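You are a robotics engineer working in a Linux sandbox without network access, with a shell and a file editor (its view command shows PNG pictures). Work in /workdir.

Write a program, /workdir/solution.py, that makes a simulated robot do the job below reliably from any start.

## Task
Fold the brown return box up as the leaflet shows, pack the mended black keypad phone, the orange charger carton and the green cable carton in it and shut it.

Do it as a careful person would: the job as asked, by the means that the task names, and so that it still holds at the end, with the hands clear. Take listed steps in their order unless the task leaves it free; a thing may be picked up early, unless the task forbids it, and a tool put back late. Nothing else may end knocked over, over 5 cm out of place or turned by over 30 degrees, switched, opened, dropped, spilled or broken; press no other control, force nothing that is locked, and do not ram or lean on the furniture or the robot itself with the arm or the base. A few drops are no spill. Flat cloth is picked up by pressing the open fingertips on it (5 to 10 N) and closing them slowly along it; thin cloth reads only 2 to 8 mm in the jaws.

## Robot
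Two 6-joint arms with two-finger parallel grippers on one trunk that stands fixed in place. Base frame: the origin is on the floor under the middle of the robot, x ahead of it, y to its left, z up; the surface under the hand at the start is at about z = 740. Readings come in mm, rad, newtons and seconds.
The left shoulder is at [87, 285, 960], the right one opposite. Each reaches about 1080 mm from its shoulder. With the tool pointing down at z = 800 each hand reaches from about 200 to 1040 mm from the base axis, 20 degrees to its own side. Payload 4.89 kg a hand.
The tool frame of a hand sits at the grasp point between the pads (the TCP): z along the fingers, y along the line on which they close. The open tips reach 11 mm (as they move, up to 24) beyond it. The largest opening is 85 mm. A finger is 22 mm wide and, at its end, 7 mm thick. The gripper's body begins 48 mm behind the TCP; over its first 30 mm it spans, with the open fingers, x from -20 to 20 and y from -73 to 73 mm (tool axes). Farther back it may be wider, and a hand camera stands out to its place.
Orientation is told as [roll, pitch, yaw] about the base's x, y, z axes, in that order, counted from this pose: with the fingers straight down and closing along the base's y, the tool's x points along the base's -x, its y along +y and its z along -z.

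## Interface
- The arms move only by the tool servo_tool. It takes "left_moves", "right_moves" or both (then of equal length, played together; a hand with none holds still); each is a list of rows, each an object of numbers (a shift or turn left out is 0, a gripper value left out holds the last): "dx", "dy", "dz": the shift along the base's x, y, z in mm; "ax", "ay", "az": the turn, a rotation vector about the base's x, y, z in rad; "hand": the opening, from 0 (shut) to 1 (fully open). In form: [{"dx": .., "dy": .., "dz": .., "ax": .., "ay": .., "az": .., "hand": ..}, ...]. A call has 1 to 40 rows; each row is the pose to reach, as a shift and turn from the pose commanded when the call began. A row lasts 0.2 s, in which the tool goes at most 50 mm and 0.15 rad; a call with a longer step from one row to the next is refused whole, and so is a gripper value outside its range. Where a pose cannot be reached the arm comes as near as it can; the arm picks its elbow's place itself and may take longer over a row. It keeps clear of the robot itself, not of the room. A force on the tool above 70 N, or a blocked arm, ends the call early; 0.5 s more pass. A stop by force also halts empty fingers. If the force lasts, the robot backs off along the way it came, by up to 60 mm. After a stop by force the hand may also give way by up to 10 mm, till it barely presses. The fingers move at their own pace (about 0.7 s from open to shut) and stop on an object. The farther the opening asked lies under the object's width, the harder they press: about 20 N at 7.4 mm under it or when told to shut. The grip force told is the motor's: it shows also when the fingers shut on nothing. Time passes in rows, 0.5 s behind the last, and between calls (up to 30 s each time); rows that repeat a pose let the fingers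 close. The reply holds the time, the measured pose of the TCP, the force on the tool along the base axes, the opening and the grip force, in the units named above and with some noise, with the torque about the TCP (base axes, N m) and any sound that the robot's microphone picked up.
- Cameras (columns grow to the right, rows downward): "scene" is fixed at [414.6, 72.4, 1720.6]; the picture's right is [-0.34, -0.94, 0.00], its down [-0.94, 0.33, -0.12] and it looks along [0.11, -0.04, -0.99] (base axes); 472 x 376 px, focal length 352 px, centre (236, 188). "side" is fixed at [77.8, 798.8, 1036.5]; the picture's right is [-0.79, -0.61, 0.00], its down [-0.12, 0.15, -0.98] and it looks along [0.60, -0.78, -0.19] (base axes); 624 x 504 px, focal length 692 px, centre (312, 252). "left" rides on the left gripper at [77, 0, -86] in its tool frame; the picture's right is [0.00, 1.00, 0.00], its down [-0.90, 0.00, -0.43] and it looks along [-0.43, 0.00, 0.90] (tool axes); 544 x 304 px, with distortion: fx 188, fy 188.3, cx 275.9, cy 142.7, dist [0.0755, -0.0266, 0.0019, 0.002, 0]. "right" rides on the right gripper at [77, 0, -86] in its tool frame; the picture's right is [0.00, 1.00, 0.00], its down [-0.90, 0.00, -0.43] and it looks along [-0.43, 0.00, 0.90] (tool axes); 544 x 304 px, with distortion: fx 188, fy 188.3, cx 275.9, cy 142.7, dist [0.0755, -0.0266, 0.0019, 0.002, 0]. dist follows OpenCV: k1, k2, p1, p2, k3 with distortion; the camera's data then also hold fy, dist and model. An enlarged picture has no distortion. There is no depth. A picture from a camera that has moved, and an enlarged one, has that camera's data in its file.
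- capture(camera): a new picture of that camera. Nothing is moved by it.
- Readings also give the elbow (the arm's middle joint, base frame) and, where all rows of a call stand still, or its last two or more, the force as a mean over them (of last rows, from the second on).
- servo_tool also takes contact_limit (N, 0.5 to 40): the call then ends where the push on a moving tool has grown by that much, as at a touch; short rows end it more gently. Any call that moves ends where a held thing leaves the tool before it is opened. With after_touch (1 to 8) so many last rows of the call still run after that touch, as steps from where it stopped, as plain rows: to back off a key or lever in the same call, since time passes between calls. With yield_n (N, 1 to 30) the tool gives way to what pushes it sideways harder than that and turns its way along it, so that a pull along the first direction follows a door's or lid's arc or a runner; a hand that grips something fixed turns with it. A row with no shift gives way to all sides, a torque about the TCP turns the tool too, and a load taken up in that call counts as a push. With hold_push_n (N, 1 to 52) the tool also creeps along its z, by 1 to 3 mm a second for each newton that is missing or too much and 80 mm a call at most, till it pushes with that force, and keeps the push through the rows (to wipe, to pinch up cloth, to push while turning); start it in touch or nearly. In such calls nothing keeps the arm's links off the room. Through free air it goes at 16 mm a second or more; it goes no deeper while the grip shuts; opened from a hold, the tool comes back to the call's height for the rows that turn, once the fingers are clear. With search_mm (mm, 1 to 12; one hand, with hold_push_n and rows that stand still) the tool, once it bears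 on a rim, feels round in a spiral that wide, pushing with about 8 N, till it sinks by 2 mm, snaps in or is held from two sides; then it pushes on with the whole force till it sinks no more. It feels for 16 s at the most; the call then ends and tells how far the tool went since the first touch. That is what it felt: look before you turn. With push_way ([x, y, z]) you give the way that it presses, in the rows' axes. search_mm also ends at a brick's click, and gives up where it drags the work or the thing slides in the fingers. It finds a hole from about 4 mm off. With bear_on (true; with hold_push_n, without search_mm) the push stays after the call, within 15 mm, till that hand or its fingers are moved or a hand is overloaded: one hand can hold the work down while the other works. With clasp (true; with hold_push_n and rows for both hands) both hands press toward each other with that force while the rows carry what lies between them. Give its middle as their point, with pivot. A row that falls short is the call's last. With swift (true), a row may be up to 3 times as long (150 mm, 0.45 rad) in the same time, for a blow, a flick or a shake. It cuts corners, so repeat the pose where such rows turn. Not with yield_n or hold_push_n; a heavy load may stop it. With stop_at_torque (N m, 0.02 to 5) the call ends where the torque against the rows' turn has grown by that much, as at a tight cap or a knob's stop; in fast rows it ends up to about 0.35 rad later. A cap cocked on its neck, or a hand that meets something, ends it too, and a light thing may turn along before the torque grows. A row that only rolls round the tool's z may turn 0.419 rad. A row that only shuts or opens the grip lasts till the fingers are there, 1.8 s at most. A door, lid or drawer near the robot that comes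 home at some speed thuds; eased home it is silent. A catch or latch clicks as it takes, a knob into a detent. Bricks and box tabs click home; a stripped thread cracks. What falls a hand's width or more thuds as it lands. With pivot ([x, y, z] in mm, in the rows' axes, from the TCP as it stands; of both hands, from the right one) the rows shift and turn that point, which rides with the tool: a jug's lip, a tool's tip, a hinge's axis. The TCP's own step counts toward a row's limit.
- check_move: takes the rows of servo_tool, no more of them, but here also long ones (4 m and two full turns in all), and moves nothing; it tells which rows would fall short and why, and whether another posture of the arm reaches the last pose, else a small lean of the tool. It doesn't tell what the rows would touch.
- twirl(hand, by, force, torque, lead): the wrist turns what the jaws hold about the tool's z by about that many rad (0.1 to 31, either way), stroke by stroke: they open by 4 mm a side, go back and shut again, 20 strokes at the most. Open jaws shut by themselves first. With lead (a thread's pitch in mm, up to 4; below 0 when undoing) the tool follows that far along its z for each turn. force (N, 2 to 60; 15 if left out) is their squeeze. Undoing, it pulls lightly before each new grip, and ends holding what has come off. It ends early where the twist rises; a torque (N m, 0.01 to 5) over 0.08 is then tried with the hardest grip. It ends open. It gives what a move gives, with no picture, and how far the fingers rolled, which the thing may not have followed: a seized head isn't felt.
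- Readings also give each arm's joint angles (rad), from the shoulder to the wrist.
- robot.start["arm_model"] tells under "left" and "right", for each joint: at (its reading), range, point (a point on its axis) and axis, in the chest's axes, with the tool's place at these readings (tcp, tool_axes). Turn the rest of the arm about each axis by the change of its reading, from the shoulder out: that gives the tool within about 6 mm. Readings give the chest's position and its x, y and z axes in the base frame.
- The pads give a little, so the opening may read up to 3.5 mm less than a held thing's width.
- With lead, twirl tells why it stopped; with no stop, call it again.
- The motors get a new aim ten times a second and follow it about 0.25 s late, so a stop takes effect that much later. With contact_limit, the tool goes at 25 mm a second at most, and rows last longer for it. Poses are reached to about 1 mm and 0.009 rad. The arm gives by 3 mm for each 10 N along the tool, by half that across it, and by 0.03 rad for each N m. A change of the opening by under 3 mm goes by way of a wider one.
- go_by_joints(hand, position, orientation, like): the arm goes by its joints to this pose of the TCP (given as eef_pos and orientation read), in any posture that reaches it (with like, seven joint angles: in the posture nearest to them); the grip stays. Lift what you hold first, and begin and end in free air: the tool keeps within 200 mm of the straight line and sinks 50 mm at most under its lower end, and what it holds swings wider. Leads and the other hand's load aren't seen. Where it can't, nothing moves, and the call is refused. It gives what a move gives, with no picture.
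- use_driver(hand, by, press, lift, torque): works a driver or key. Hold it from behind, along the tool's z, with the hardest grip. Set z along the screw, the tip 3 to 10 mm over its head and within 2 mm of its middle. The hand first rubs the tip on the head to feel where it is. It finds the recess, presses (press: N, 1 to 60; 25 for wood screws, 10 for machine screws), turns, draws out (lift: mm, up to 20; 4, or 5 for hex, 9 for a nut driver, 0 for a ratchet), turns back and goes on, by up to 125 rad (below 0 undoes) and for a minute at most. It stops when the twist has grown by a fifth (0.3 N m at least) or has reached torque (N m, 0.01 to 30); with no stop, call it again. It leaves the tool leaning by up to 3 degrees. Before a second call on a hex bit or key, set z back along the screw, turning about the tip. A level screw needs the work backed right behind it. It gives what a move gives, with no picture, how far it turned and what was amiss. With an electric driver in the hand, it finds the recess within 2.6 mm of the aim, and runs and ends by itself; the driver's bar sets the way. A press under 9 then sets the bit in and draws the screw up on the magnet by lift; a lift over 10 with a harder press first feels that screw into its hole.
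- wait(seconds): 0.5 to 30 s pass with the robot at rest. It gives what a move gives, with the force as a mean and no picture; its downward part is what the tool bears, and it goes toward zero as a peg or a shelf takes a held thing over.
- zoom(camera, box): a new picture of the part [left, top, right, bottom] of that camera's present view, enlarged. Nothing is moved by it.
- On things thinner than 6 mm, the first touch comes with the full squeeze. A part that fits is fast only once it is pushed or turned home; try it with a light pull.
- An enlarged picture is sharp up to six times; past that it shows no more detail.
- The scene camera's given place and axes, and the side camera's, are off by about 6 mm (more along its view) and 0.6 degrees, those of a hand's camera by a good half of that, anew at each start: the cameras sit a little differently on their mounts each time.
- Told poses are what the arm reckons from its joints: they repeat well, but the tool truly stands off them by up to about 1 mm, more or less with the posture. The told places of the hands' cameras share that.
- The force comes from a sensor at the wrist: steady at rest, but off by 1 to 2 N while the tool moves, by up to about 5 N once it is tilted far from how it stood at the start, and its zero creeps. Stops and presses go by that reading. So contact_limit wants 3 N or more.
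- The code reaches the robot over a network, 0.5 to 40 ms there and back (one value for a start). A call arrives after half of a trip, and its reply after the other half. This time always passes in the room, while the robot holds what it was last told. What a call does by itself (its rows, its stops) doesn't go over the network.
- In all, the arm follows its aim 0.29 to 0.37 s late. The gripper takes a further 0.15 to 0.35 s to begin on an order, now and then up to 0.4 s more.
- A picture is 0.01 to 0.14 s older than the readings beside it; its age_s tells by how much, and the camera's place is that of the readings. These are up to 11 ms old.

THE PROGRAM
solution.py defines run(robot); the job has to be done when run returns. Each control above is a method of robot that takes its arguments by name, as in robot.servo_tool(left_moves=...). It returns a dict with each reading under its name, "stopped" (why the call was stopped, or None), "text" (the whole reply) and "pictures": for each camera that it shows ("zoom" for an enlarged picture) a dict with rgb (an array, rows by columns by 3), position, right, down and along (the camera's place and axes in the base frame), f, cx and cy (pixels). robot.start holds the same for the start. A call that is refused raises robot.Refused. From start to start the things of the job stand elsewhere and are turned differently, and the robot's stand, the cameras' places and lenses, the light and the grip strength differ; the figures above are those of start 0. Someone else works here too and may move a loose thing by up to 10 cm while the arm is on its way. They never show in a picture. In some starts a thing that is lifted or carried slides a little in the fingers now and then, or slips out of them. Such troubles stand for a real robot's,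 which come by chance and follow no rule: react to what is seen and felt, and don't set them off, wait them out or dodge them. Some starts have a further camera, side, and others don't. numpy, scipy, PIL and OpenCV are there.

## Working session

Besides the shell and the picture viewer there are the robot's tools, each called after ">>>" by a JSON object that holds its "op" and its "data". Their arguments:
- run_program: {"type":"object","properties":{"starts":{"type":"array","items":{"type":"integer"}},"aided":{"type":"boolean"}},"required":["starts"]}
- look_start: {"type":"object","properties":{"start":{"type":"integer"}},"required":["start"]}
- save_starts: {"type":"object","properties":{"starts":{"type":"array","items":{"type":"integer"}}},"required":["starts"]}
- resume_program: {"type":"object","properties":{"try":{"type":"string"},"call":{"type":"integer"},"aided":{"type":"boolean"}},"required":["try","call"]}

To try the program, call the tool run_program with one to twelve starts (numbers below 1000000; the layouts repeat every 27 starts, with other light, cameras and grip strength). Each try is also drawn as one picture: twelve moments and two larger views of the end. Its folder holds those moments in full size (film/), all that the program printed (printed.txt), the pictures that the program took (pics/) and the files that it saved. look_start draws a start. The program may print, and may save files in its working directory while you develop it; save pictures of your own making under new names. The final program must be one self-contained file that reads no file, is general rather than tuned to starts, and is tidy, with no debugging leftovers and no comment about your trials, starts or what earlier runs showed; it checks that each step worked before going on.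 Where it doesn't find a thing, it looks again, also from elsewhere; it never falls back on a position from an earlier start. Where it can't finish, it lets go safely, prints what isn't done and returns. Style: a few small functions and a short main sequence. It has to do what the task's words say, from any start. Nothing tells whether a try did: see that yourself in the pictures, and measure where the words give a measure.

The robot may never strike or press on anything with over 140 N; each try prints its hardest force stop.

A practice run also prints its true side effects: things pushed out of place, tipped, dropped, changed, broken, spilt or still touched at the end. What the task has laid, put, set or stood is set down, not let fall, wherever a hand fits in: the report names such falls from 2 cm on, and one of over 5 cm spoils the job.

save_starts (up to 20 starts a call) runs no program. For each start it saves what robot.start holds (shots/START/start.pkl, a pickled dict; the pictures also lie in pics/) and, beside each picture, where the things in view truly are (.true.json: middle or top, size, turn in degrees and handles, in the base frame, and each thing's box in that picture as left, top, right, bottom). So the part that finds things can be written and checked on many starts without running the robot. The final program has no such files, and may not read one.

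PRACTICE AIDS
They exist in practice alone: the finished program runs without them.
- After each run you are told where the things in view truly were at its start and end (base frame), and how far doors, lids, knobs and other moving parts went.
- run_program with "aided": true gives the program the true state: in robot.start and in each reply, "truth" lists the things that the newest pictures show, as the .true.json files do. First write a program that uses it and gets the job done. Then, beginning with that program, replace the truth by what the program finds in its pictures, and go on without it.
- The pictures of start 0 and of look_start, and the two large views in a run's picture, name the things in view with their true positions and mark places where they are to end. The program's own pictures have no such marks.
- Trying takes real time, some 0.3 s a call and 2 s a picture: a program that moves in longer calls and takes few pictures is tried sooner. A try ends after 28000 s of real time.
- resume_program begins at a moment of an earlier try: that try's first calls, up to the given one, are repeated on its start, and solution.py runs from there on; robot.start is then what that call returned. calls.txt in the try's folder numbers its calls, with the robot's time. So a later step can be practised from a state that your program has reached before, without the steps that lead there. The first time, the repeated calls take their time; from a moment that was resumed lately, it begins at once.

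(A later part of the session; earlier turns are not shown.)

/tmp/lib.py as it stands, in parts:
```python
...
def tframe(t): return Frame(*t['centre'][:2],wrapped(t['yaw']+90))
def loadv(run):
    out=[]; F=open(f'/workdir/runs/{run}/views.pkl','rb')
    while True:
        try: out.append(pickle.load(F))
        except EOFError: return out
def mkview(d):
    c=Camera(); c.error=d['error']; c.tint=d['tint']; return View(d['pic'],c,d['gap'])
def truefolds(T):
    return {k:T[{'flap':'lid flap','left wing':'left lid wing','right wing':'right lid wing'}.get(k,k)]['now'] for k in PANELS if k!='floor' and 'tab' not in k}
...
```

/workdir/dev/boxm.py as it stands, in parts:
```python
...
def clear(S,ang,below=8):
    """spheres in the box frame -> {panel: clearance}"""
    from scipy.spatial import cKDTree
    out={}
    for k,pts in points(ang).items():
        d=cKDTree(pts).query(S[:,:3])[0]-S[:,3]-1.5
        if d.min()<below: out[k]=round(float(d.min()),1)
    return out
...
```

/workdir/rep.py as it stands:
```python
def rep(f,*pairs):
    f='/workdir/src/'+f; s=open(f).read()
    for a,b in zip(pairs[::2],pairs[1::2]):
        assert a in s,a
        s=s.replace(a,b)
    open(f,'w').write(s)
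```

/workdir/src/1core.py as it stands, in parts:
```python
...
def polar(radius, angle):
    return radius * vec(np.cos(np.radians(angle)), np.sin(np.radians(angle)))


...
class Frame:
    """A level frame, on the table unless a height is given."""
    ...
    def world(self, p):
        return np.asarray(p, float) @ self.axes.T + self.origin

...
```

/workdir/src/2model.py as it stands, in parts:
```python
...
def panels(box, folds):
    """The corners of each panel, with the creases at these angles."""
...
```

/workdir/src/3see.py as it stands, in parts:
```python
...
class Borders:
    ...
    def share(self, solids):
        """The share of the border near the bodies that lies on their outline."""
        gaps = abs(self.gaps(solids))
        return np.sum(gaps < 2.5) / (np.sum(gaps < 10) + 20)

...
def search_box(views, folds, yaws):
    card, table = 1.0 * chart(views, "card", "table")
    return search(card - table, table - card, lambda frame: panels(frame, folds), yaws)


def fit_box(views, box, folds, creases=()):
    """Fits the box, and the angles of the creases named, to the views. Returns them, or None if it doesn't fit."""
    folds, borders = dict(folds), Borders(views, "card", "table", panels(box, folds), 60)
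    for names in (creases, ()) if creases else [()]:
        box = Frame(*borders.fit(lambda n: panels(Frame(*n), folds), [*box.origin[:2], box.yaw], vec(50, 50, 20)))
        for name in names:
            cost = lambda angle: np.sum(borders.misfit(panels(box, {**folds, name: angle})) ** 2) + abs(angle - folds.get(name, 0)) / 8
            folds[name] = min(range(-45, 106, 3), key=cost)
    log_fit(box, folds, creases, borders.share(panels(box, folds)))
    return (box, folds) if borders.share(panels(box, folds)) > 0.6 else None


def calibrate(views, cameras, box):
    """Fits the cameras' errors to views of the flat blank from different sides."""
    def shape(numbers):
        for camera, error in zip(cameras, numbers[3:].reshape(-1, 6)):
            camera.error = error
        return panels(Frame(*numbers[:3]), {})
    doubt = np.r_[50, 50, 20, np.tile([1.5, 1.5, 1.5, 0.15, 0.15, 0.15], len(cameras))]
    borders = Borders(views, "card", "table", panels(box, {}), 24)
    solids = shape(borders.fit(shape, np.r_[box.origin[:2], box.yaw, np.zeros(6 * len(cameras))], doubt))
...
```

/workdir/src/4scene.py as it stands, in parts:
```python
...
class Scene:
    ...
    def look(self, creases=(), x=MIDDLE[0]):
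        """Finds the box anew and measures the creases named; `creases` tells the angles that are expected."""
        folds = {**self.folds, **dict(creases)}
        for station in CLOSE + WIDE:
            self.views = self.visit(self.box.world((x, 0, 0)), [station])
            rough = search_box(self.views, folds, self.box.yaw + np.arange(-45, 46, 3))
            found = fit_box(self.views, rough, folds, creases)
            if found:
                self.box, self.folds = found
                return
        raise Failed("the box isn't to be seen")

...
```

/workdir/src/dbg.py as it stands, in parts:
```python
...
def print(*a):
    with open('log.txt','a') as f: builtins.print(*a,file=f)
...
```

```bash
cd /workdir && cat src/6fold.py src/7main.py src/dbg.py mkdev.sh
```

```text
# ---------------------------------------------------------------- folding

class Flap:
    """A flap whose crease lies on the table, and the hand that pushes it with the narrow side of its shut fingers."""

    def __init__(self, scene, hand, crease, out, width):
        self.arms, self.box, self.hand = scene.arms, scene.box, hand
        self.crease, self.out, self.width = vec(*crease), vec(*out), width

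    def at(self, away, z, lean=0.0):
        return self.box.pose((*(self.crease + away * self.out), z), -90 * self.out[1], lean * self.out, touch=-11 * self.out)

    def arc(self, angle, radius, z=0.0, lean=0.0):
        return self.at(*polar(radius, angle) + (0, z), lean)

    def go(self, *poses, **options):
        self.arms.go(self.hand, *poses, **options)

    def hold(self, spot, yaw, lean, depth=6):
        """The other hand presses the card to the table at this spot, and this one comes down beside the flap."""
        holder, at = OTHER[self.hand], lambda z: self.box.pose((*spot, z), yaw, lean)
        self.arms.move(**{holder: [at(90)], self.hand: [self.at(self.width + 10, 90)]})
        self.arms.go(holder, at(45), at(14), at(-depth), speed=90)
        log(self.arms, self.box, 'hold', holder)
        require(self.arms.force(holder)[2] > 8, "the card isn't held down")
        self.go(self.at(self.width + 10, 6))

    def catch(self, push):
        """Sets the fingertips on the table and presses them on the edge. Returns how far out and how high they are."""
        rest = self.arms.force(self.hand)
        self.go(self.at(self.width + 8, -2), speed=20)
        low = self.arms.pose(self.hand)[0][2] - self.at(0, 0)[0][2] - 0.3
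        if (self.arms.force(self.hand) - rest)[2] < 1.5:  # they are beyond the table's edge
            low = 0.7
        self.go(self.at(self.width + 8, low))
        reach = self.width - push / 2.5
        for _ in range(4):
            self.go(self.at(reach, low), speed=25)
            felt = (self.arms.force(self.hand) - rest) @ self.box.axes[:, :2] @ self.out
            log(self.arms, self.box, f'edge low={low:.1f} reach={reach-self.width:.1f} push={felt:.1f}', self.hand)
            reach += (felt - push) / 2.5
            if felt > 0.6 * push:
                break
        require(felt > 0.6 * push, "the flap's edge wasn't felt")
        return reach, low

    def lift(self, push, lean=20):
        """Lifts the flat flap by friction on its edge, far enough for it to stay off the table."""
        reach, low = self.catch(push)
        self.go(*[self.arc(angle, reach, low, lean * np.clip((angle - 20) / 30, 0, 1)) for angle in range(0, 56, 5)], speed=40)
        log(self.arms, self.box, 'lifted', self.hand)
        self.go(self.arc(45, self.width + 2, 0, lean / 2), self.arc(30, self.width + 8),
                self.at(self.width + 10, 12), self.at(self.width + 10, 6), speed=100)

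    def fold(self, most, seconds=0):
        """Gets under the lifted flap and folds it far past the upright, since it springs back."""
        over = lambda angle: self.arc(angle, self.width - 9, 2.5)
        self.go(*[self.arc(angle, self.width - 1.5, -9) for angle in (25, 35, 45, 60, 75, 90)],
                *map(over, range(105, most - 14, 10)), speed=60)
        for angle in (most - 10, most):
            if self.arms.force(self.hand)[2] < 22:
                self.go(over(angle), speed=40)
            log(self.arms, self.box, f'over {angle}', self.hand)
        if seconds:
            self.arms.wait(seconds)
        self.go(*map(over, range(most - 15, 100, -15)), self.arc(80, self.width - 4), self.arc(55, self.width + 6),
                self.at(self.width, 90), speed=120)


def fold_side(scene, hand):
    s = SIDE[hand]
    side = Flap(scene, hand, (0, s * FLOOR_Y), (0, s), WALL)
    side.hold((0, -42 * s), 90 * s, (0, -20 * s))
    if scene.folds.get(hand + " side", 0) < 15:
        side.lift(8)
    side.fold(165, 3)


def fold_ears(scene, hand):
    """Sweeps the fingers round the creases of a side's ears, low down, and then sets that side upright again."""
    arms, box, s = scene.arms, scene.box, SIDE[hand]
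    Flap(scene, hand, (0, s * FLOOR_Y), (0, s), WALL).hold((0, -42 * s), 90 * s, (0, -20 * s))

    def at(end, angle, z=9.0, clear=0.0):
        c, n = polar(1, angle)
        off, lean = 1.5 + 11 * abs(n) + 7 * abs(c) + clear, np.interp(angle, [60, 150], [1, 0])
        return box.pose((end * (EAR_X + 30 * c + off * n), s * (99 - 30 * n + off * c), z), 0, ((4 + 4 * end) * lean, 20 * s * lean))
    for end in (1, -1):
        arms.go(hand, at(end, 0, 90, 48))
        arms.go(hand, at(end, 0, 9, 48), at(end, 0, 9, 20), *[at(end, angle) for angle in np.linspace(0, 165, 10)], speed=110)
        log(arms, box, 'ear swept', hand)
        arms.go(hand, *[at(end, angle) for angle in (140, 115, 90, 70, 70)], at(end, 70, 40), at(end, 70, 90), speed=200)
    beside = lambda y, z: box.pose((0, s * y, z), 0, (0, 12 * s), touch=(0, -7 * s))
    arms.go(hand, beside(125, 90))
    arms.go(hand, beside(125, 30), beside(110, 30), beside(FLOOR_Y + 1, 30), beside(FLOOR_Y + 1, 30), speed=110)
    log(arms, box, 'nudged', hand)
    arms.go(hand, beside(115, 30), beside(120, 90))


def fold_front(scene):
    """Raises the front wall, rolls its top and the inner wall over the ears and pushes the tabs home."""
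    arms, box, clicks = scene.arms, scene.box, scene.arms.clicks
    front = Flap(scene, "right", (-FLOOR_X, -24), (-1, 0), FRONT)
    front.hold((15, -5), -90, (20, 15), 9)
    reach, low = front.catch(6)
    curl = [(0.5, 5), (1.5, 10), (3, 16), (7, 25), (15, 36), (28, 45)]
    front.go(*[front.at(reach - inward, low + z) for inward, z in curl], speed=50)
    log(arms, box, 'curled', 'right')
    finger = lambda x, z, face: box.pose((x, -42, z), 0, (0, -15), touch=(11 * face, 0))
    front.go(front.at(85, 38), front.at(106, 25), front.at(108, 15), finger(-170, 5, 1), speed=100)
    up = [(-156, 5), (-149, 14), (-141, 28), (-129, 43), (-116, 55), (-100, 64), (-84, 72), (-69, 75), (-54, 75), (-41, 72), (-30, 65)]
    front.go(*[finger(x, z, 1) for x, z in up], speed=60)
    log(arms, box, 'front up', 'right', 'left')
    down = [(-25, 56), (-22, 49), (-14, 47), (-6, 45), (-2, 38), (-2, 28), (-4, 20)]
    front.go(*[finger(x, z, 1) for x, z in down], speed=40)
    log(arms, box, 'front down', 'right', 'left')
    front.go(*[finger(x, z, -1) for x, z in ((-28, 15), (-29, 5), (-38, 5), (-46, 8))], speed=40)
    for _ in range(3):
        for x in range(-56, -85, -4):
            front.go(finger(x, 11, -1), speed=25)
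            log(arms, box, f'in {x}', 'right')
            if x < -62 and arms.force("right") @ box.axes[:, 0] > 30:
                break
        front.go(finger(x + 6, 9, -1), finger(x + 12, 7, -1), finger(x + 22, 6, -1), speed=15)
        log(arms, box, 'eased', 'right', 'left')
        if arms.clicks > clicks:
            break
    top = lambda z: box.pose((-60, -42, z), 0, (0, -15))
    front.go(finger(-38, 8, -1), finger(-33, 70, -1), top(70), speed=100)
    front.go(top(52), top(39), speed=30)
    log(arms, box, 'top', 'right', 'left')
    require(arms.clicks > clicks, "the tabs didn't click")


def square_tray(scene):
    """Takes the tray by its front wall and sets it straight, with room behind it for the lid."""
    arms, box, goal = scene.arms, scene.box, scene.work_place(130, 38)
    at = lambda frame, z, gap: frame.pose((-58, 0, z), 90, (0, -10), gap)
    arms.move(left=[box.pose((20, 200, 170), -90, gap=OPEN)], right=[at(box, 90, 30)])
    arms.go("right", at(box, 55, 30))
    require(not arms.go("right", at(box, 20, 30), touch=8), "the fingers don't fit over the front wall")
    arms.go("right", at(box, 20, 0))
    log(arms, box, 'pinched', 'right')
    arms.go("right", at(box, 21, 0), at(goal, 21, 0), at(goal, 20, 0), speed=100)
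    arms.go("right", at(goal, 20, 30))


def hold_lid(flap):
    s = SIDE[OTHER[flap.hand]]
    flap.hold((175, 30 * s), -90 * s, (-10, 20 * s), 5)


def lift_lid_flap(scene):
    """Bends the lid's flap off the table, so that a finger can get under the lid."""
    flap = Flap(scene, "left", (FLAP_X, 40), (1, 0), LIP)
    hold_lid(flap)
    flap.lift(10, 10)


def raise_back(scene):
    """Folds the back wall up, then lays the lid back on the table, where its wings can be folded."""
    back = Flap(scene, "left", (FLOOR_X, 40), (1, 0), WALL + LID + LIP)
    back.hold((-15, -25), 0, (-12, -20))
    up = [(3.8, 192), (10, 191), (20, 191), (30, 191), (45, 192), (60, 193), (75, 194), (90, 194), (100, 194)]
    back.go(*[back.arc(angle, radius, -9) for angle, radius in up], speed=100)
    log(scene.arms, scene.box, 'back up', 'right', 'left')
    back.go(*[back.arc(angle, radius, -9) for angle, radius in ((90, 194), (80, 194), (65, 196), (52, 203), (45, 220), (50, 240))], speed=200)
    log(scene.arms, scene.box, 'back released', 'right', 'left')

    def inside(angle, radius):
        x, z = polar(radius, angle)
        return scene.box.pose((FLOOR_X + x, 30, z), -90, (-10, 20))
    back.go(back.arc(65, 240), inside(80, 220), inside(80, 150), inside(72, 113.5))
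    back.go(*[inside(angle, 113.5) for angle in (60, 45, 30, 15, 6, 0, 0)], speed=100)
    log(scene.arms, scene.box, 'laid back', 'right', 'left')


def fold_wing(scene, hand):
    s = SIDE[hand]
    wing = Flap(scene, hand, (178, s * WING_Y), (0, s), LIP)
    hold_lid(wing)
    if scene.folds.get(hand + " wing", 0) < 15:
        wing.lift(7)
    wing.fold(163, 3)


def fold_lid_flap(scene):
    flap = Flap(scene, "left", (FLAP_X, 40), (1, 0), LIP)
    hold_lid(flap)
    flap.fold(120)


# ---------------------------------------------------------------- shutting

def on_lid(wall, lid, along, flap=0.0, down=0.0):
    """A point (x, z) on the outside of the lid, or so far down its flap, at these angles of the creases."""
    last = wall + lid + (flap if down else 0)
    return vec(FLOOR_X, 1.5) + polar(WALL, wall) + polar(along, wall + lid) + polar(down, wall + lid + flap) + polar(1.5, last - 90)


def shut_lid(scene):
    """The left hand brings the lid over and then backs the box, while the right one tucks the flap in."""
    arms, box = scene.arms, scene.box
    behind = lambda p, lean=0: box.pose((p[0], 40, p[1]), 0, (lean, 15), touch=(-11, 0))
    before = lambda p: box.pose((p[0], -40, p[1]), 0, (-5, -15), touch=(11, 0))
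    rim = lambda x, z: box.pose((x, -70, z), 0, (-10, -25))
    under = lambda wall, lid, lean: behind(on_lid(wall, lid, LID) - polar(13, 90 - lean), lean)
    flap = lambda lid, angle: before(on_lid(90, lid, LID, angle, 22))
    arms.move(right=[rim(-58, 100), rim(-58, 60)], left=[behind((100, 130)), behind((248, 105), 5)])
    arms.move(right=[rim(-58, 45)], left=[behind((248, 60), 12), behind((240, 12), 18)], speed=150)
    arms.go("left", behind((215, 16), 18), under(10, 8, 18), under(25, 11, 12), under(40, 13, 5), under(55, 15, 0),
            *[behind(on_lid(wall, lid, 98)) for wall, lid in ((70, 17), (80, 19), (90, 21), (90, 33), (90, 45))], speed=120)
    log(arms, box, 'lid45', 'right', 'left')
    arms.go("right", rim(-58, 56), rim(-100, 65), before((-90, 100)))
    arms.go("left", *[behind(on_lid(90, lid, 98)) for lid in (52, 59, 66)], speed=60)
    log(arms, box, 'lid66', 'right', 'left')
    arms.go("right", flap(58, 45), flap(66, 62), speed=80)
    arms.go("left", behind((-30, 115)), behind((75, 80)), behind((72, 28)), behind((63, 28)), speed=150)
    log(arms, box, 'backed', 'right', 'left')
    arms.go("right", *[flap(66, angle) for angle in (75, 90, 100, 110)], speed=40)
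    log(arms, box, 'flap bent', 'right', 'left')
    arms.go("right", flap(71, 108), flap(77, 104), speed=40)
    log(arms, box, 'flap in', 'right', 'left')
    arms.go("right", before((-62, 54)), before((-64, 90)), before((-25, 90)), speed=80)
    arms.go("right", before((-25, 60)), before((-25, 50)), speed=40)
    log(arms, box, 'pressed', 'right', 'left')
    arms.move(right=[before((-25, 100))], left=[behind((75, 30)), behind((75, 100))], speed=80)


# ---------------------------------------------------------------- the job

Step = namedtuple("Step", "name action creases x good", defaults=({}, 0, None))
STEPS = [  # creases: the angles that the step leaves; x: where the box is looked at after it
    Step("fold the right side", lambda scene: fold_side(scene, "right"), {"right side": 90, "right back ear": -35, "right front ear": -35}),
    Step("fold the left side", lambda scene: fold_side(scene, "left"), {"left side": 90, "left back ear": -35, "left front ear": -35}),
    Step("fold the left ears", lambda scene: fold_ears(scene, "left"), {"left side": 90, "left back ear": 90, "left front ear": 90}),
    Step("fold the right ears", lambda scene: fold_ears(scene, "right"), {"right side": 90, "right back ear": 90, "right front ear": 90}),
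    Step("fold the front wall", fold_front, {"front wall": 90, "wall top": 90, "inner wall": 90}),
    Step("set the tray straight", square_tray, {}, 100),
    Step("lift the lid's flap", lift_lid_flap, {"flap": 25}, 150),
    Step("fold the back wall", raise_back, {"back wall": 8, "lid": 8, "flap": 25}, 150),
    Step("fold the left wing", lambda scene: fold_wing(scene, "left"), {"back wall": 8, "left wing": 90}, 150),
    Step("fold the right wing", lambda scene: fold_wing(scene, "right"), {"back wall": 8, "right wing": 90}, 150),
    Step("fold the lid's flap", fold_lid_flap, {"back wall": 8, "flap": 60}, 120),
    *[Step("pack the " + good.name, lambda scene, good=good: pack(scene, good), good=good) for good in GOODS],
    Step("shut the lid", shut_lid, {"back wall": 90, "lid": 90, "flap": 90}),
]


def recover(scene, why):
    """Tells what went wrong, opens a hand that may hold something, and takes the hands up."""
    print("trouble:", why)
    scene.arms.rise()


def do(scene, step):
    """Does a step, and does it again if it went wrong or a look shows that it didn't work."""
    for _ in range(3):
        try:
            step.action(scene)
            smooth = True
        except Missed as why:
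            smooth = recover(scene, why)
        scene.look(step.creases, step.x)
        folded = all(scene.folds[name] > angle - (20 if angle > 30 else 14) for name, angle in step.creases.items() if angle > 0)
        if smooth and folded and (not step.good or in_box(scene, step.good)):
            return
    raise Failed("I couldn't " + step.name)


def run(robot):
    scene = Scene(robot)
    try:
        scene.survey()
        lay_out(scene)
        for step in STEPS:
            do(scene, step)
        print("the box is folded, packed and shut")
    except (Failed, Missed, robot.Refused) as why:
        print("not done:", why)
import time, builtins
from PIL import Image
np.set_printoptions(precision=1, suppress=True, linewidth=200)
def print(*a):
    with open('log.txt','a') as f: builtins.print(*a,file=f)
SHORT={'left side':'LS','right side':'RS','left front ear':'LFE','right front ear':'RFE','left back ear':'LBE','right back ear':'RBE','front wall':'FW','wall top':'WT','inner wall':'IW','back wall':'BW','lid':'LID','lid flap':'FL','left lid wing':'LW','right lid wing':'RW'}
class Spy:
    """wraps the robot: keeps the truth, logs stops and sounds"""
    def __init__(s,robot):
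        s._r=robot; s.start=robot.start; s.Refused=robot.Refused; s.truth={}; s.fresh=[]; s.cams={}; s.n=0; s.calls=0; s.t0=time.time(); s.note(robot.start)
    def note(s,r):
        s.fresh=[]
        for t in r.get('truth') or []:
            n=t['name'].replace('brown return box ',''); s.truth[n]=t; s.fresh.append(n)
        for c,p in (r.get('pictures') or {}).items():
            if c!='zoom': s.cams[c]=p
        if r.get('stopped') and 'as much as was asked' not in r['stopped']: print('   STOP',r['stopped'][:200])
        for l in r.get('text','').split('\n'):
            if any(w in l for w in ('sound','click','thud','heard','crack','out of reach')): print('   SOUND',l[:200])
        if 'left_eef_pos' in r: s.last=r
        return r
    def __getattr__(s,name):
        f=getattr(s._r,name)
        def g(*a,**k):
            s.calls+=1
            return s.note(f(*a,**k))
        return g
def log(arms,box,tag,*hands):
    s=arms.robot
    if type(s._r).__name__=='Mock': s._r.tag='after '+tag; return
    b=s.truth.get('brown return box'); out=f"#{s.calls} t{arms.state['t']:.0f} {tag}:"
    for h in hands: out+=f" {h[0]} e={(arms.pose(h)[0]-arms.aim[h][0])@box.axes} F={arms.force(h)@box.axes} g={arms.pose(h)[2]:.1f}/{arms.state[h+'_grip_force']:.0f}N"
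    if b and 'brown return box' in s.fresh: out+=f" | {box.local(b['centre'])[:2]} {(b['yaw']+90-box.yaw+180)%360-180:.0f} {b['tilt']}"
    out+=' '+' '.join(f"{v}={s.truth[k]['now']:.0f}" for k,v in SHORT.items() if k in s.fresh and abs(s.truth[k]['now'])>=1)
    print(out)
def shot(arms,cam,name,at=None,size=330):
    s=arms.robot
    if type(s._r).__name__=='Mock': return
    if at is None or cam in SIDE or cam not in s.cams: p=s.capture(camera=cam)['pictures'][cam]
    if at is not None:
        c=s.cams[cam]; d=np.array(at)-c['position']; z=d@c['along']
        x=c['cx']+c['f']*(d@c['right'])/z; y=c['cy']+c['f']*(d@c['down'])/z; w=c['f']*size/z/2
        H,W=c['rgb'].shape[:2]; hh=w*H/W
        p=s.zoom(camera=cam,box=[int(max(0,x-w)),int(max(0,y-hh)),int(min(W,x+w)),int(min(H,y+hh))])['pictures']['zoom']
    if name: s.n+=1; Image.fromarray(p['rgb']).save(f'v{s.n:02d}_{name}.png')
def true_box(robot):
    T=robot.truth; b=T['brown return box']; c=vec(*b['centre'][:2]); a=b['yaw']+90
    return Frame(c[0],c[1],wrapped(a))

NAMES={'phone':'mended black keypad phone','charger carton':'orange charger carton','cable carton':'green cable carton'}
TRUE={'flap':'lid flap','left wing':'left lid wing','right wing':'right lid wing'}
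SPY=[None]
def log_fit(box,folds,creases,share):
    s=SPY[0]; b=s.truth.get('brown return box'); out=f"   fit {share:.2f} {box.origin[:2]} {box.yaw:.1f}"
    if b: out+=f" err {-box.local(b['centre'])[:2]} {wrapped(box.yaw-b['yaw']-90):.1f} tilt {b['tilt']}"
    print(out,' '.join(f"{SHORT[TRUE.get(c,c)]}={folds[c]:.0f}"+(f"({s.truth[TRUE.get(c,c)]['now']:.0f})" if b else '') for c in creases))
def log_good(good,rough,found,own,thing,share):
    t=SPY[0].truth.get(NAMES[good.name]); out=f"   {good.name} {found.origin[:2]} {found.yaw:.0f} own {own:.2f} thing {thing:.2f} share {share:.2f}"
    if t: out+=f" err {found.origin[:2]-t['centre'][:2]} {wrapped(found.yaw-t['yaw']-90,180):.0f}"
    print(out)
def log_seen(good,share): print(f'   in box {good.name} {share:.2f}')
import pickle
_pictures,_do,_run=Scene.pictures,do,run
def pictures(self,*hands):
    views=_pictures(self,*hands); s=SPY[0]
    with open('views.pkl','ab') as f:
        for h in hands: pickle.dump(dict(call=s.calls,hand=h,pic=s.cams[h],gap=self.arms.pose(h)[2],error=self.cameras[h].error,tint=self.cameras[h].tint,truth=s.truth,box=self.box and (*self.box.origin[:2],self.box.yaw),folds=self.folds),f)
    return views
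Scene.pictures=pictures
def fr(f): return f and (*f.origin[:2],f.yaw,f.origin[2])
def do(scene,step):
    s=SPY[0]; i=STEPS.index(step); print(f"== {i} {step.name}  call {s.calls} t {scene.arms.state['t']:.0f} real {time.time()-s.t0:.0f}")
    pickle.dump(dict(call=s.calls,box=fr(scene.box),folds=scene.folds,goods={g.name:fr(f) for g,f in scene.goods.items()},corners=scene.corners,leaflet=scene.leaflet,cams={h:(c.tint,c.error) for h,c in scene.cameras.items()},aim=scene.arms.aim),open(f'state{i}.pkl','wb'))
    if i>LAST: raise Failed('dev stop')
    _do(scene,step)
LAST=99; RESUME=None
def run(robot):
    SPY[0]=robot=Spy(robot)
    if RESUME:
        path,first=RESUME; d=pickle.load(open(f'/workdir/runs/{path}/state{first}.pkl','rb'))
        if 'left_eef_pos' not in robot.start: robot.start=robot.wait(seconds=0.5)
        scene=Scene(robot); scene.box=Frame(*d['box']); scene.folds=d['folds']; scene.corners=d['corners']; scene.leaflet=d['leaflet']; scene.arms.aim=d['aim']
        scene.goods={g:Frame(*d['goods'][g.name]) for g in GOODS}
        for h,c in scene.cameras.items(): c.tint,c.error=d['cams'][h]
        try:
            for step in STEPS[first:]: do(scene,step)
            print('done')
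        except (Failed,Missed) as why: print('not done:',why)
    else: _run(robot)
    print('end: calls',robot.calls,'t',robot.last['t'],'real',round(time.time()-robot.t0))
#!/bin/bash
# usage: mkdev.sh ["python statement to append"]
cd /workdir; cat src/[0-9]*.py src/dbg.py > solution.py; echo "$1" >> solution.py; python3 -m py_compile solution.py
```

```bash
cd /workdir && cat /tmp/lib.py; echo ------; cat /tmp/f1.py; echo ------; cat dry2.py; echo -----; cat rep.py; echo ----; cat last.sh
```

```text
import pickle,time,json,sys,glob
for f in sorted(glob.glob('/workdir/src/[0-9]*.py')): exec(open(f).read())
np.set_printoptions(precision=1,suppress=True,linewidth=200)
NAMES={'phone':'mended black keypad phone','charger carton':'orange charger carton','cable carton':'green cable carton'}
STARTS=[1, 2, 3, 5, 6, 8, 9, 10, 12, 14, 17, 19]
def load(n):
    V=pickle.load(open(f'/workdir/runs/037_start{n}/views.pkl','rb')); return V,V[0]['truth']
def tframe(t): return Frame(*t['centre'][:2],wrapped(t['yaw']+90))
def loadv(run):
    out=[]; F=open(f'/workdir/runs/{run}/views.pkl','rb')
    while True:
        try: out.append(pickle.load(F))
        except EOFError: return out
def mkview(d):
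    c=Camera(); c.error=d['error']; c.tint=d['tint']; return View(d['pic'],c,d['gap'])
def truefolds(T):
    return {k:T[{'flap':'lid flap','left wing':'left lid wing','right wing':'right lid wing'}.get(k,k)]['now'] for k in PANELS if k!='floor' and 'tab' not in k}
def draw(view,d,solids,im=None,col=(255,0,0)):
    im=d['pic']['rgb'].copy() if im is None else im
    for c in solids:
        r=view.project(c).clip(-1.6,1.6); p=cv2.projectPoints(np.c_[r,np.ones(len(r))],np.zeros(3),np.zeros(3),view.lens,view.distortion)[0]
        cv2.polylines(im,[cv2.convexHull(np.round(p).astype(np.int32))],True,col,1)
    return im
------
exec(open('/tmp/lib.py').read())
V=loadv('038_start24'); ims=[]
def log_fit(box,folds,creases,share): print('   fit',box.origin[:2],round(box.yaw,1),round(share,2))
for i,d in enumerate(V):
    if d['call'] in (209,273-5,283) or (205<d['call']<212 and d['hand']=='left' and V[i+1]['hand']=='right') or (278<d['call']<284 and d['hand']=='left'):
        if d['hand']!='left': continue
        ds=V[i:i+2]; views=[mkview(x) for x in ds]; box=tframe(d['truth']['brown return box']); folds=truefolds(d['truth'])
        rough=search_box(views,folds,box.yaw+np.arange(-45,46,3)); print(d['call'],box.origin,rough.origin,rough.yaw)
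        fit_box(views,box,folds)
        card,table=chart(views,'card','table'); m=np.dstack([card*255,footprint(panels(box,folds))*120,table*255]).astype(np.uint8)[::-1,::-1]
        ims.append(np.hstack([draw(v,x,panels(box,folds)) for v,x in zip(views,ds)]+[np.pad(m,((0,4),(0,0),(0,0)))]))
cv2.imwrite('/workdir/pics/m.png',np.vstack(ims)[...,::-1])
------
import sys,json,builtins,os,glob,pickle
sys.path.insert(0,'/workdir/dev'); os.chdir('/tmp')
from mock import *
for f in sorted(glob.glob('/workdir/src/[0-9]*.py')): exec(open(f).read())
np.set_printoptions(precision=0,suppress=True,linewidth=200)
NAMES={'phone':'mended black keypad phone','charger carton':'orange charger carton','cable carton':'green cable carton'}
n=int(sys.argv[1]); verbose='v' in sys.argv[2:]; only='lay' in sys.argv[2:]
T={}
for ff in glob.glob(f'/workdir/shots/{n}/pics/*.true.json'): T.update({t['name']:t for t in json.load(open(ff))['things']})
tf=lambda t: Frame(*t['centre'][:2],wrapped(t['yaw']+90))
m=Mock(n,None,verbose)
def log(arms,box,tag,*h): m.tag='after '+tag
def require(*a): pass
def in_box(*a): return True
Arms.force=lambda s,h: vec(0,0,0)
_move=Arms.move
Arms.move=lambda s,speed=230.,touch=None,**w:_move(s,25 if touch else speed,None,**w)
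def survey(self):
    self.visit((530,30),WIDE); self.box=tf(T['brown return box']); self.visit(self.box.world(MIDDLE),CLOSE)
    f=glob.glob(f'/workdir/runs/*_start{n}/views.pkl')
    if f:
        F=open(sorted(f)[-1],'rb'); V=pickle.load(F)
        if isinstance(V,dict): V=[V]+[pickle.load(F) for _ in range(3)]
        else: V=V[:2]+V[4:6]
        self.map_table([View(v['pic'],self.cameras[v['hand']],OPEN) for v in V])
    else:
        xf,yl={20:(325,420),23:(228,420),24:(325,250),21:(375,220),25:(228,320),16:(228,370),26:(276,270),11:(325,220),4:(324,380),13:(324,270),15:(375,420),22:(324,320)}[n]
        self.corners=vec(xf,yl-580),vec(xf+720,yl); self.leaflet=cells_between((xf+490,yl-500),(xf+720,yl-80))
    self.goods={g:tf(T[NAMES[g.name]]) for g in GOODS}
    P=MAP[self.leaflet]; hull=cv2.convexHull(P[:,:2].astype(np.float32))
    def extra(A):
        A=A[A[:,2]-A[:,3]<740+265]
        if not len(A): return 1e9,''
        d=np.array([-cv2.pointPolygonTest(hull,(float(a[0]-0.73*(a[2]-740)),float(a[1])),True)*0.81-a[3] for a in A[::2]]); return d.min(),A[::2][d.argmin(),:3]
    m.extra=extra
    w=self.work_place(); print(n,'table',*self.corners,'work',w.origin[:2],'x-xf',w.origin[0]-self.corners[0][0],'tray',self.work_place(130,38).origin[0]-self.corners[0][0],'yaw',round(self.box.yaw))
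Scene.survey=survey
Scene.pictures=lambda s,*h:[s.arms.wait(0.5)]
def look(self,creases=(),x=48): self.visit(self.box.world((x,0,0)),CLOSE[:1]); self.folds.update(creases)
Scene.look=look
def find_good(v,good,a,b): return S.goods[good]
_carry=carry_blank
def carry_blank(arms,box,way,flip): _carry(arms,box,way,flip); S.box=way[-1]; print('  carry',flip,way[0].origin[:2],way[0].yaw,'->',way[-1].origin[:2],way[-1].yaw)
_mg=move_good
def move_good(scene,good,goal,h):
    if h<50: print('  park',good.name,scene.goods[good].origin[:2],'->',goal.origin[:2],goal.yaw)
    _pose=Arms.pose; Arms.pose=lambda s,hh:(*_pose(s,hh)[:2],span(good)); _mg(scene,good,goal,h); Arms.pose=_pose
_sq=square_tray
def sq(scene): _sq(scene); scene.box=scene.work_place(130,38)
STEPS=[s._replace(action=sq) if s.action is _sq else s for s in STEPS]
S=Scene(m); S.survey(); lay_out(S); t0=m.t
if not only:
    for step in STEPS:
        m.tag=step.name
        if verbose: print('==',step.name)
        do(S,step)
print('  time',round(t0),round(m.t),'calls',m.calls,'worst gap',round(m.worst[0]),m.worst[1])
-----
def rep(f,*pairs):
    f='/workdir/src/'+f; s=open(f).read()
    for a,b in zip(pairs[::2],pairs[1::2]):
        assert a in s,a
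        s=s.replace(a,b)
    open(f,'w').write(s)
----
#!/bin/bash
d=$(ls -d /workdir/runs/* | sort -V | tail -1); echo $d; cut -c1-${2:-220} $d/log.txt | tail -${1:-60}; tail -5 $d/printed.txt
ls $d/v*.png >/dev/null 2>&1 && python3 /workdir/mont.py /workdir/pics/m.png ${3:-3} ${4:-0.8} $d/v*.png
```

```bash
cd /workdir && ls runs | tail -20; ls runs/038_start24; grep -n "fit\|==\|trouble\|not done" runs/038_start24/log.txt | cut -c1-220
```

```text
034_start14
034_start18
034_start7
034_start8
035_start24
036_start24
037_start1
037_start10
037_start12
037_start14
037_start17
037_start19
037_start2
037_start3
037_start5
037_start6
037_start8
037_start9
038_start19
038_start24
calls.txt
film
film.png
log.txt
pics
printed.txt
solution.py
state0.pkl
state1.pkl
state10.pkl
state11.pkl
state12.pkl
state2.pkl
state3.pkl
state4.pkl
state5.pkl
state6.pkl
state7.pkl
state8.pkl
state9.pkl
views.pkl
1:   fit 0.99 [519.  30.] -4.0 err [-4.7 -4.3] 1.0 tilt 0 
2:   fit 0.99 [522.9  33.4] -5.2 err [-1.  -0.7] -0.2 tilt 0 
8:   fit 0.98 [570.2  87.8] 0.1 err [-0.8 -0.2] 0.1 tilt 0 
9:== 0 fold the right side  call 31 t 37 real 65
15:   fit 0.98 [571.2  88. ] 0.1 err [-0.8 -1. ] 0.1 tilt 0 RS=90(90) RBE=-36(-37) RFE=-36(-37)
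16:== 1 fold the left side  call 49 t 65 real 128
22:   fit 0.98 [571.9  87.6] -0.0 err [-0.1 -0.4] -0.0 tilt 0 LS=90(90) LBE=-39(-38) LFE=-39(-38)
23:== 2 fold the left ears  call 67 t 94 real 190
28:   fit 0.98 [575.2  87. ] -1.8 err [-0.8 -1. ] 0.2 tilt 0 LS=93(91) LBE=90(86) LFE=84(84)
29:== 3 fold the right ears  call 84 t 128 real 267
34:   fit 0.98 [578.4  88.1] -0.4 err [-0.6 -0.9] -0.4 tilt 0 RS=93(91) RBE=90(87) RFE=87(86)
35:== 4 fold the front wall  call 101 t 163 real 344
50:   fit 0.97 [576.2  88.9] -6.0 err [-0.8 -0.2] 0.0 tilt 0 FW=90(89) WT=90(88) IW=90(91)
51:== 5 set the tray straight  call 126 t 205 real 445
53:   fit 0.96 [504.8  87.8] 0.0 err [-1.2 -0.2] 0.0 tilt 0 
54:== 6 lift the lid's flap  call 137 t 219 real 468
58:   fit 0.96 [503.2  84.6] 1.2 err [-1.9 -0.3] 0.2 tilt 0 FL=9(4)
62:   fit 0.96 [502.1  82.1] 2.1 err [-0.8  0.2] 0.1 tilt 0 FL=24(24)
63:== 7 fold the back wall  call 163 t 260 real 556
68:   fit 0.96 [502.4  82.9] 2.3 err [-1.6 -0.1] 0.3 tilt 0 BW=6(10) LID=6(0) FL=18(25)
69:== 8 fold the left wing  call 175 t 287 real 614
75:   fit 0.95 [502.7  82.2] 2.4 err [-1.3 -0.8] 0.4 tilt 0 BW=9(11) LW=99(92)
76:== 9 fold the right wing  call 193 t 316 real 674
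82:   fit 0.40 [452.8  80. ] 3.2 err [-52.3  -0.1] 1.2 tilt 0 BW=6(12) RW=60(91)
83:   fit 0.62 [553.3  85. ] 2.1 err [48.4  0.3] 0.1 tilt 0 BW=9(12) RW=72(91)
84:== 10 fold the lid's flap  call 215 t 351 real 754
88:   fit 0.45 [448.8  80.9] 2.7 err [-56.3   0.5] 0.7 tilt 0 BW=6(12) FL=60(17)
89:   fit 0.65 [551.8  84.8] 2.1 err [46.8  0.2] 0.1 tilt 0 BW=9(12) FL=60(17)
90:== 11 pack the phone  call 231 t 375 real 799
95:trouble: the phone found no room
96:   fit 0.53 [476.9  81.2] 3.0 err [-28.2  -0.3] 1.0 tilt 0 
97:   fit 0.91 [503.7  82.7] 2.2 err [-1.3 -0.3] 0.2 tilt 0 
101:   fit 0.88 [504.4  82.9] 2.4 err [-0.6 -0.1] 0.4 tilt 0 
103:== 12 pack the charger carton  call 268 t 439 real 902
107:   fit 0.65 [559.5  83.4] 1.2 err [54.5 -0.7] -0.8 tilt 0 
113:trouble: the charger carton found no room
114:   fit 0.59 [492.4  80.7] 2.7 err [-11.6   0.2] 0.7 tilt 0 
115:   fit 0.61 [560.6  83.4] 2.0 err [56.6  0.4] 0.0 tilt 0 
117:trouble: the fingers have no room at the charger carton
118:   fit 0.53 [474.5  79.9] 2.9 err [-29.5   0.4] 0.9 tilt 0 
119:   fit 0.61 [560.3  83.6] 2.1 err [56.4  0.6] 0.1 tilt 0 
120:not done: I couldn't pack the charger carton
```

```bash
cd /workdir && python3 - <<'E'
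from rep import rep
rep('3see.py','''    log_fit(box, folds, creases, borders.share(panels(box, folds)))
    return (box, folds) if borders.share(panels(box, folds)) > 0.6 else None
''','''    log_fit(box, folds, creases, borders.share(panels(box, folds)))
    return (box, folds) if borders.share(panels(box, folds)) > 0.8 else None


def find_box(views, box, folds, creases):
    """Fits the box where it was last, or else round the best match on the map, which raised panels blur."""
    def guesses():
        yield box
        rough = search_box(views, folds, box.yaw + np.arange(-45, 46, 3))
        yield from (Frame(*rough.world((x, 0, 0))[:2], rough.yaw) for x in (0, -25, 25, -50, 50))
    return next(filter(None, (fit_box(views, guess, folds, creases) for guess in guesses())), None)
''')
rep('4scene.py','''            rough = search_box(self.views, folds, self.box.yaw + np.arange(-45, 46, 3))
            found = fit_box(self.views, rough, folds, creases)
''','''            found = find_box(self.views, self.box, folds, creases)
''')
E
cat > /tmp/f2.py <<'E'
exec(open('/tmp/lib.py').read())
V=loadv('038_start24'); rng=np.random.default_rng(0)
L=[]
def log_fit(box,folds,creases,share): L.append(round(share,2))
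for i,d in enumerate(V[:-1]):
    if d['hand']=='left' and V[i+1]['hand']=='right' and d['call']>28:
        ds=V[i:i+2]; views=[mkview(x) for x in ds]; box=tframe(d['truth']['brown return box']); folds=truefolds(d['truth'])
        out=f"{d['call']} "
        for sh,an in ((0,0),(10,5),(20,8),(50,15),(100,20),(100,-20)):
            a=rng.uniform(0,360); g=Frame(*(box.origin[:2]+polar(sh,a)),box.yaw+an); L.clear(); t=time.time()
            f=find_box(views,g,folds,())
            out+=f" | {L if len(L)<4 else (len(L),max(L))} "+(f"{np.linalg.norm(f[0].origin-box.origin):.1f}" if f else 'NONE')+f" {time.time()-t:.1f}s"
        print(out)
E
python3 /tmp/f2.py
```

```text
Traceback (most recent call last):
  File "/tmp/f2.py", line 7, in <module>
    ds=V[i:i+2]; views=[mkview(x) for x in ds]; box=tframe(d['truth']['brown return box']); folds=truefolds(d['truth'])
                                                                                                  ~~~~~~~~~^^^^^^^^^^^^
  File "<string>", line 17, in truefolds
KeyError: 'lid flap'
```

```bash
cd /workdir && sed -i "s/def truefolds(T):/def truefolds(T):\n    T={**{k:{'now':0} for k in list(PANELS)+['lid flap','left lid wing','right lid wing']},**T}/" /tmp/lib.py && python3 /tmp/f2.py
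```

```text
31  | [np.float64(0.98)] 1.1 0.1s | [np.float64(0.98)] 1.1 0.1s | [np.float64(0.98)] 1.1 0.2s | [np.float64(0.39), np.float64(0.98)] 1.1 0.9s | [np.float64(0.4), np.float64(0.98)] 1.1 1.0s | [np.float64(0.25), np.float64(0.98)] 1.1 1.0s
49  | [np.float64(0.98)] 1.4 0.1s | [np.float64(0.98)] 1.4 0.1s | [np.float64(0.98)] 1.4 0.2s | [np.float64(0.57), np.float64(0.98)] 1.4 0.9s | [np.float64(0.43), np.float64(0.98)] 1.4 1.2s | [np.float64(0.33), np.float64(0.98)] 1.4 1.1s
67  | [np.float64(0.98)] 0.3 0.1s | [np.float64(0.98)] 0.3 0.1s | [np.float64(0.98)] 0.3 0.2s | [np.float64(0.41), np.float64(0.98)] 0.3 1.1s | [np.float64(0.36), np.float64(0.98)] 0.3 1.2s | [np.float64(0.37), np.float64(0.98)] 0.3 0.9s
84  | [np.float64(0.98)] 1.3 0.1s | [np.float64(0.98)] 1.3 0.1s | [np.float64(0.98)] 1.3 0.2s | [np.float64(0.37), np.float64(0.98)] 1.3 1.1s | [np.float64(0.38), np.float64(0.98)] 1.3 1.0s | [np.float64(0.39), np.float64(0.98)] 1.3 1.0s
101  | [np.float64(0.98)] 1.1 0.1s | [np.float64(0.98)] 1.1 0.1s | [np.float64(0.98)] 1.1 0.2s | [np.float64(0.36), np.float64(0.98)] 1.1 1.0s | [np.float64(0.36), np.float64(0.98)] 1.1 0.9s | [np.float64(0.33), np.float64(0.98)] 1.1 1.0s
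126  | [np.float64(0.97)] 0.7 0.1s | [np.float64(0.97)] 0.7 0.1s | [np.float64(0.97)] 0.7 0.2s | [np.float64(0.97)] 0.7 0.2s | [np.float64(0.36), np.float64(0.97)] 0.7 0.9s | [np.float64(0.97)] 0.7 0.3s
137  | [np.float64(0.96)] 1.0 0.1s | [np.float64(0.96)] 1.0 0.1s | [np.float64(0.96)] 1.0 0.1s | [np.float64(0.96)] 1.0 0.2s | [np.float64(0.42), np.float64(0.96)] 1.0 0.9s | [np.float64(0.24), np.float64(0.96)] 1.0 0.9s
150  | [np.float64(0.96)] 1.5 0.1s | [np.float64(0.96)] 1.5 0.1s | [np.float64(0.96)] 1.5 0.2s | [np.float64(0.96)] 1.5 0.3s | [np.float64(0.36), np.float64(0.96)] 1.5 1.0s | [np.float64(0.26), np.float64(0.96)] 1.5 0.9s
163  | [np.float64(0.96)] 0.7 0.1s | [np.float64(0.96)] 0.7 0.1s | [np.float64(0.96)] 0.7 0.1s | [np.float64(0.96)] 0.7 0.2s | [np.float64(0.36), np.float64(0.96)] 0.7 1.2s | [np.float64(0.28), np.float64(0.96)] 0.7 0.7s
175  | [np.float64(0.96)] 1.1 0.1s | [np.float64(0.96)] 1.1 0.1s | [np.float64(0.96)] 1.1 0.1s | [np.float64(0.96)] 1.1 0.2s | [np.float64(0.35), np.float64(0.96)] 1.1 1.0s | [np.float64(0.55), np.float64(0.96)] 1.1 1.1s
193  | [np.float64(0.97)] 0.8 0.1s | [np.float64(0.97)] 0.8 0.1s | [np.float64(0.97)] 0.8 0.1s | [np.float64(0.36), np.float64(0.97)] 0.8 0.9s | [np.float64(0.95)] 0.8 0.3s | [np.float64(0.3), np.float64(0.97)] 0.8 0.9s
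211  | [np.float64(0.96)] 1.2 0.1s | [np.float64(0.96)] 1.2 0.1s | [np.float64(0.96)] 1.2 0.1s | (4, np.float64(0.96)) 1.2 1.3s | (4, np.float64(0.96)) 1.2 1.5s | (4, np.float64(0.96)) 1.2 1.3s
215  | [np.float64(0.97)] 0.9 0.1s | [np.float64(0.97)] 0.9 0.2s | [np.float64(0.97)] 1.0 0.2s | [np.float64(0.31), np.float64(0.61), np.float64(0.97)] 0.9 1.2s | [np.float64(0.34), np.float64(0.61), np.float64(0.97)] 0.9 1.1s | [np.float64(0.5), np.float64(0.61), np.float64(0.97)] 0.9 1.4s
227  | [np.float64(0.97)] 1.1 0.1s | [np.float64(0.97)] 1.1 0.1s | [np.float64(0.97)] 1.1 0.2s | (4, np.float64(0.97)) 1.1 1.2s | (4, np.float64(0.97)) 1.1 1.4s | (4, np.float64(0.97)) 1.1 1.4s
231  | [np.float64(0.97)] 0.7 0.2s | [np.float64(0.97)] 0.7 0.1s | [np.float64(0.97)] 0.7 0.1s | [np.float64(0.64), np.float64(0.64), np.float64(0.97)] 0.6 1.2s | [np.float64(0.28), np.float64(0.64), np.float64(0.97)] 0.6 1.2s | [np.float64(0.35), np.float64(0.64), np.float64(0.97)] 0.6 1.1s
249  | [np.float64(0.97)] 0.6 0.1s | [np.float64(0.97)] 0.6 0.1s | [np.float64(0.97)] 0.6 0.1s | [np.float64(0.97)] 0.6 0.2s | [np.float64(0.67), np.float64(0.97)] 0.6 1.0s | [np.float64(0.67), np.float64(0.97)] 0.6 1.1s
253  | [np.float64(0.98)] 1.0 0.1s | [np.float64(0.98)] 1.0 0.1s | [np.float64(0.98)] 1.0 0.1s | [np.float64(0.98)] 1.0 0.2s | [np.float64(0.52), np.float64(0.98)] 1.0 0.9s | [np.float64(0.43), np.float64(0.98)] 1.0 1.1s
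268  | [np.float64(0.97)] 0.6 0.1s | [np.float64(0.97)] 0.6 0.1s | [np.float64(0.97)] 0.6 0.1s | [np.float64(0.97)] 0.6 0.2s | [np.float64(0.24), np.float64(0.97)] 0.6 0.9s | [np.float64(0.27), np.float64(0.97)] 0.6 0.9s
283  | [np.float64(0.97)] 0.9 0.1s | [np.float64(0.97)] 0.9 0.1s | [np.float64(0.97)] 0.9 0.1s | [np.float64(0.65), np.float64(0.97)] 0.9 0.9s | [np.float64(0.97)] 0.9 0.3s | [np.float64(0.65), np.float64(0.97)] 0.9 0.9s
301  | [np.float64(0.97)] 0.2 0.2s | [np.float64(0.97)] 0.2 0.1s | [np.float64(0.97)] 0.2 0.1s | [np.float64(0.63), np.float64(0.97)] 0.2 1.0s | [np.float64(0.43), np.float64(0.97)] 0.2 1.2s | [np.float64(0.64), np.float64(0.97)] 0.2 1.0s
305  | [np.float64(0.97)] 0.4 0.1s | [np.float64(0.97)] 0.4 0.2s | [np.float64(0.97)] 0.4 0.1s | [np.float64(0.97)] 0.4 0.3s | [np.float64(0.67), np.float64(0.97)] 0.4 0.9s | [np.float64(0.41), np.float64(0.97)] 0.4 1.1s
315  | [np.float64(0.97)] 0.5 0.1s | [np.float64(0.97)] 0.5 0.1s | [np.float64(0.97)] 0.5 0.1s | [np.float64(0.97)] 0.5 0.2s | [np.float64(0.3), np.float64(0.97)] 0.5 0.9s | (4, np.float64(0.97)) 0.5 1.3s
319  | [np.float64(0.96)] 0.4 0.1s | [np.float64(0.74), np.float64(0.96)] 0.4 0.7s | [np.float64(0.96)] 0.4 0.2s | [np.float64(0.96)] 0.4 0.4s | [np.float64(0.42), np.float64(0.96)] 0.4 1.0s | [np.float64(0.21), np.float64(0.96)] 0.4 0.8s
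```

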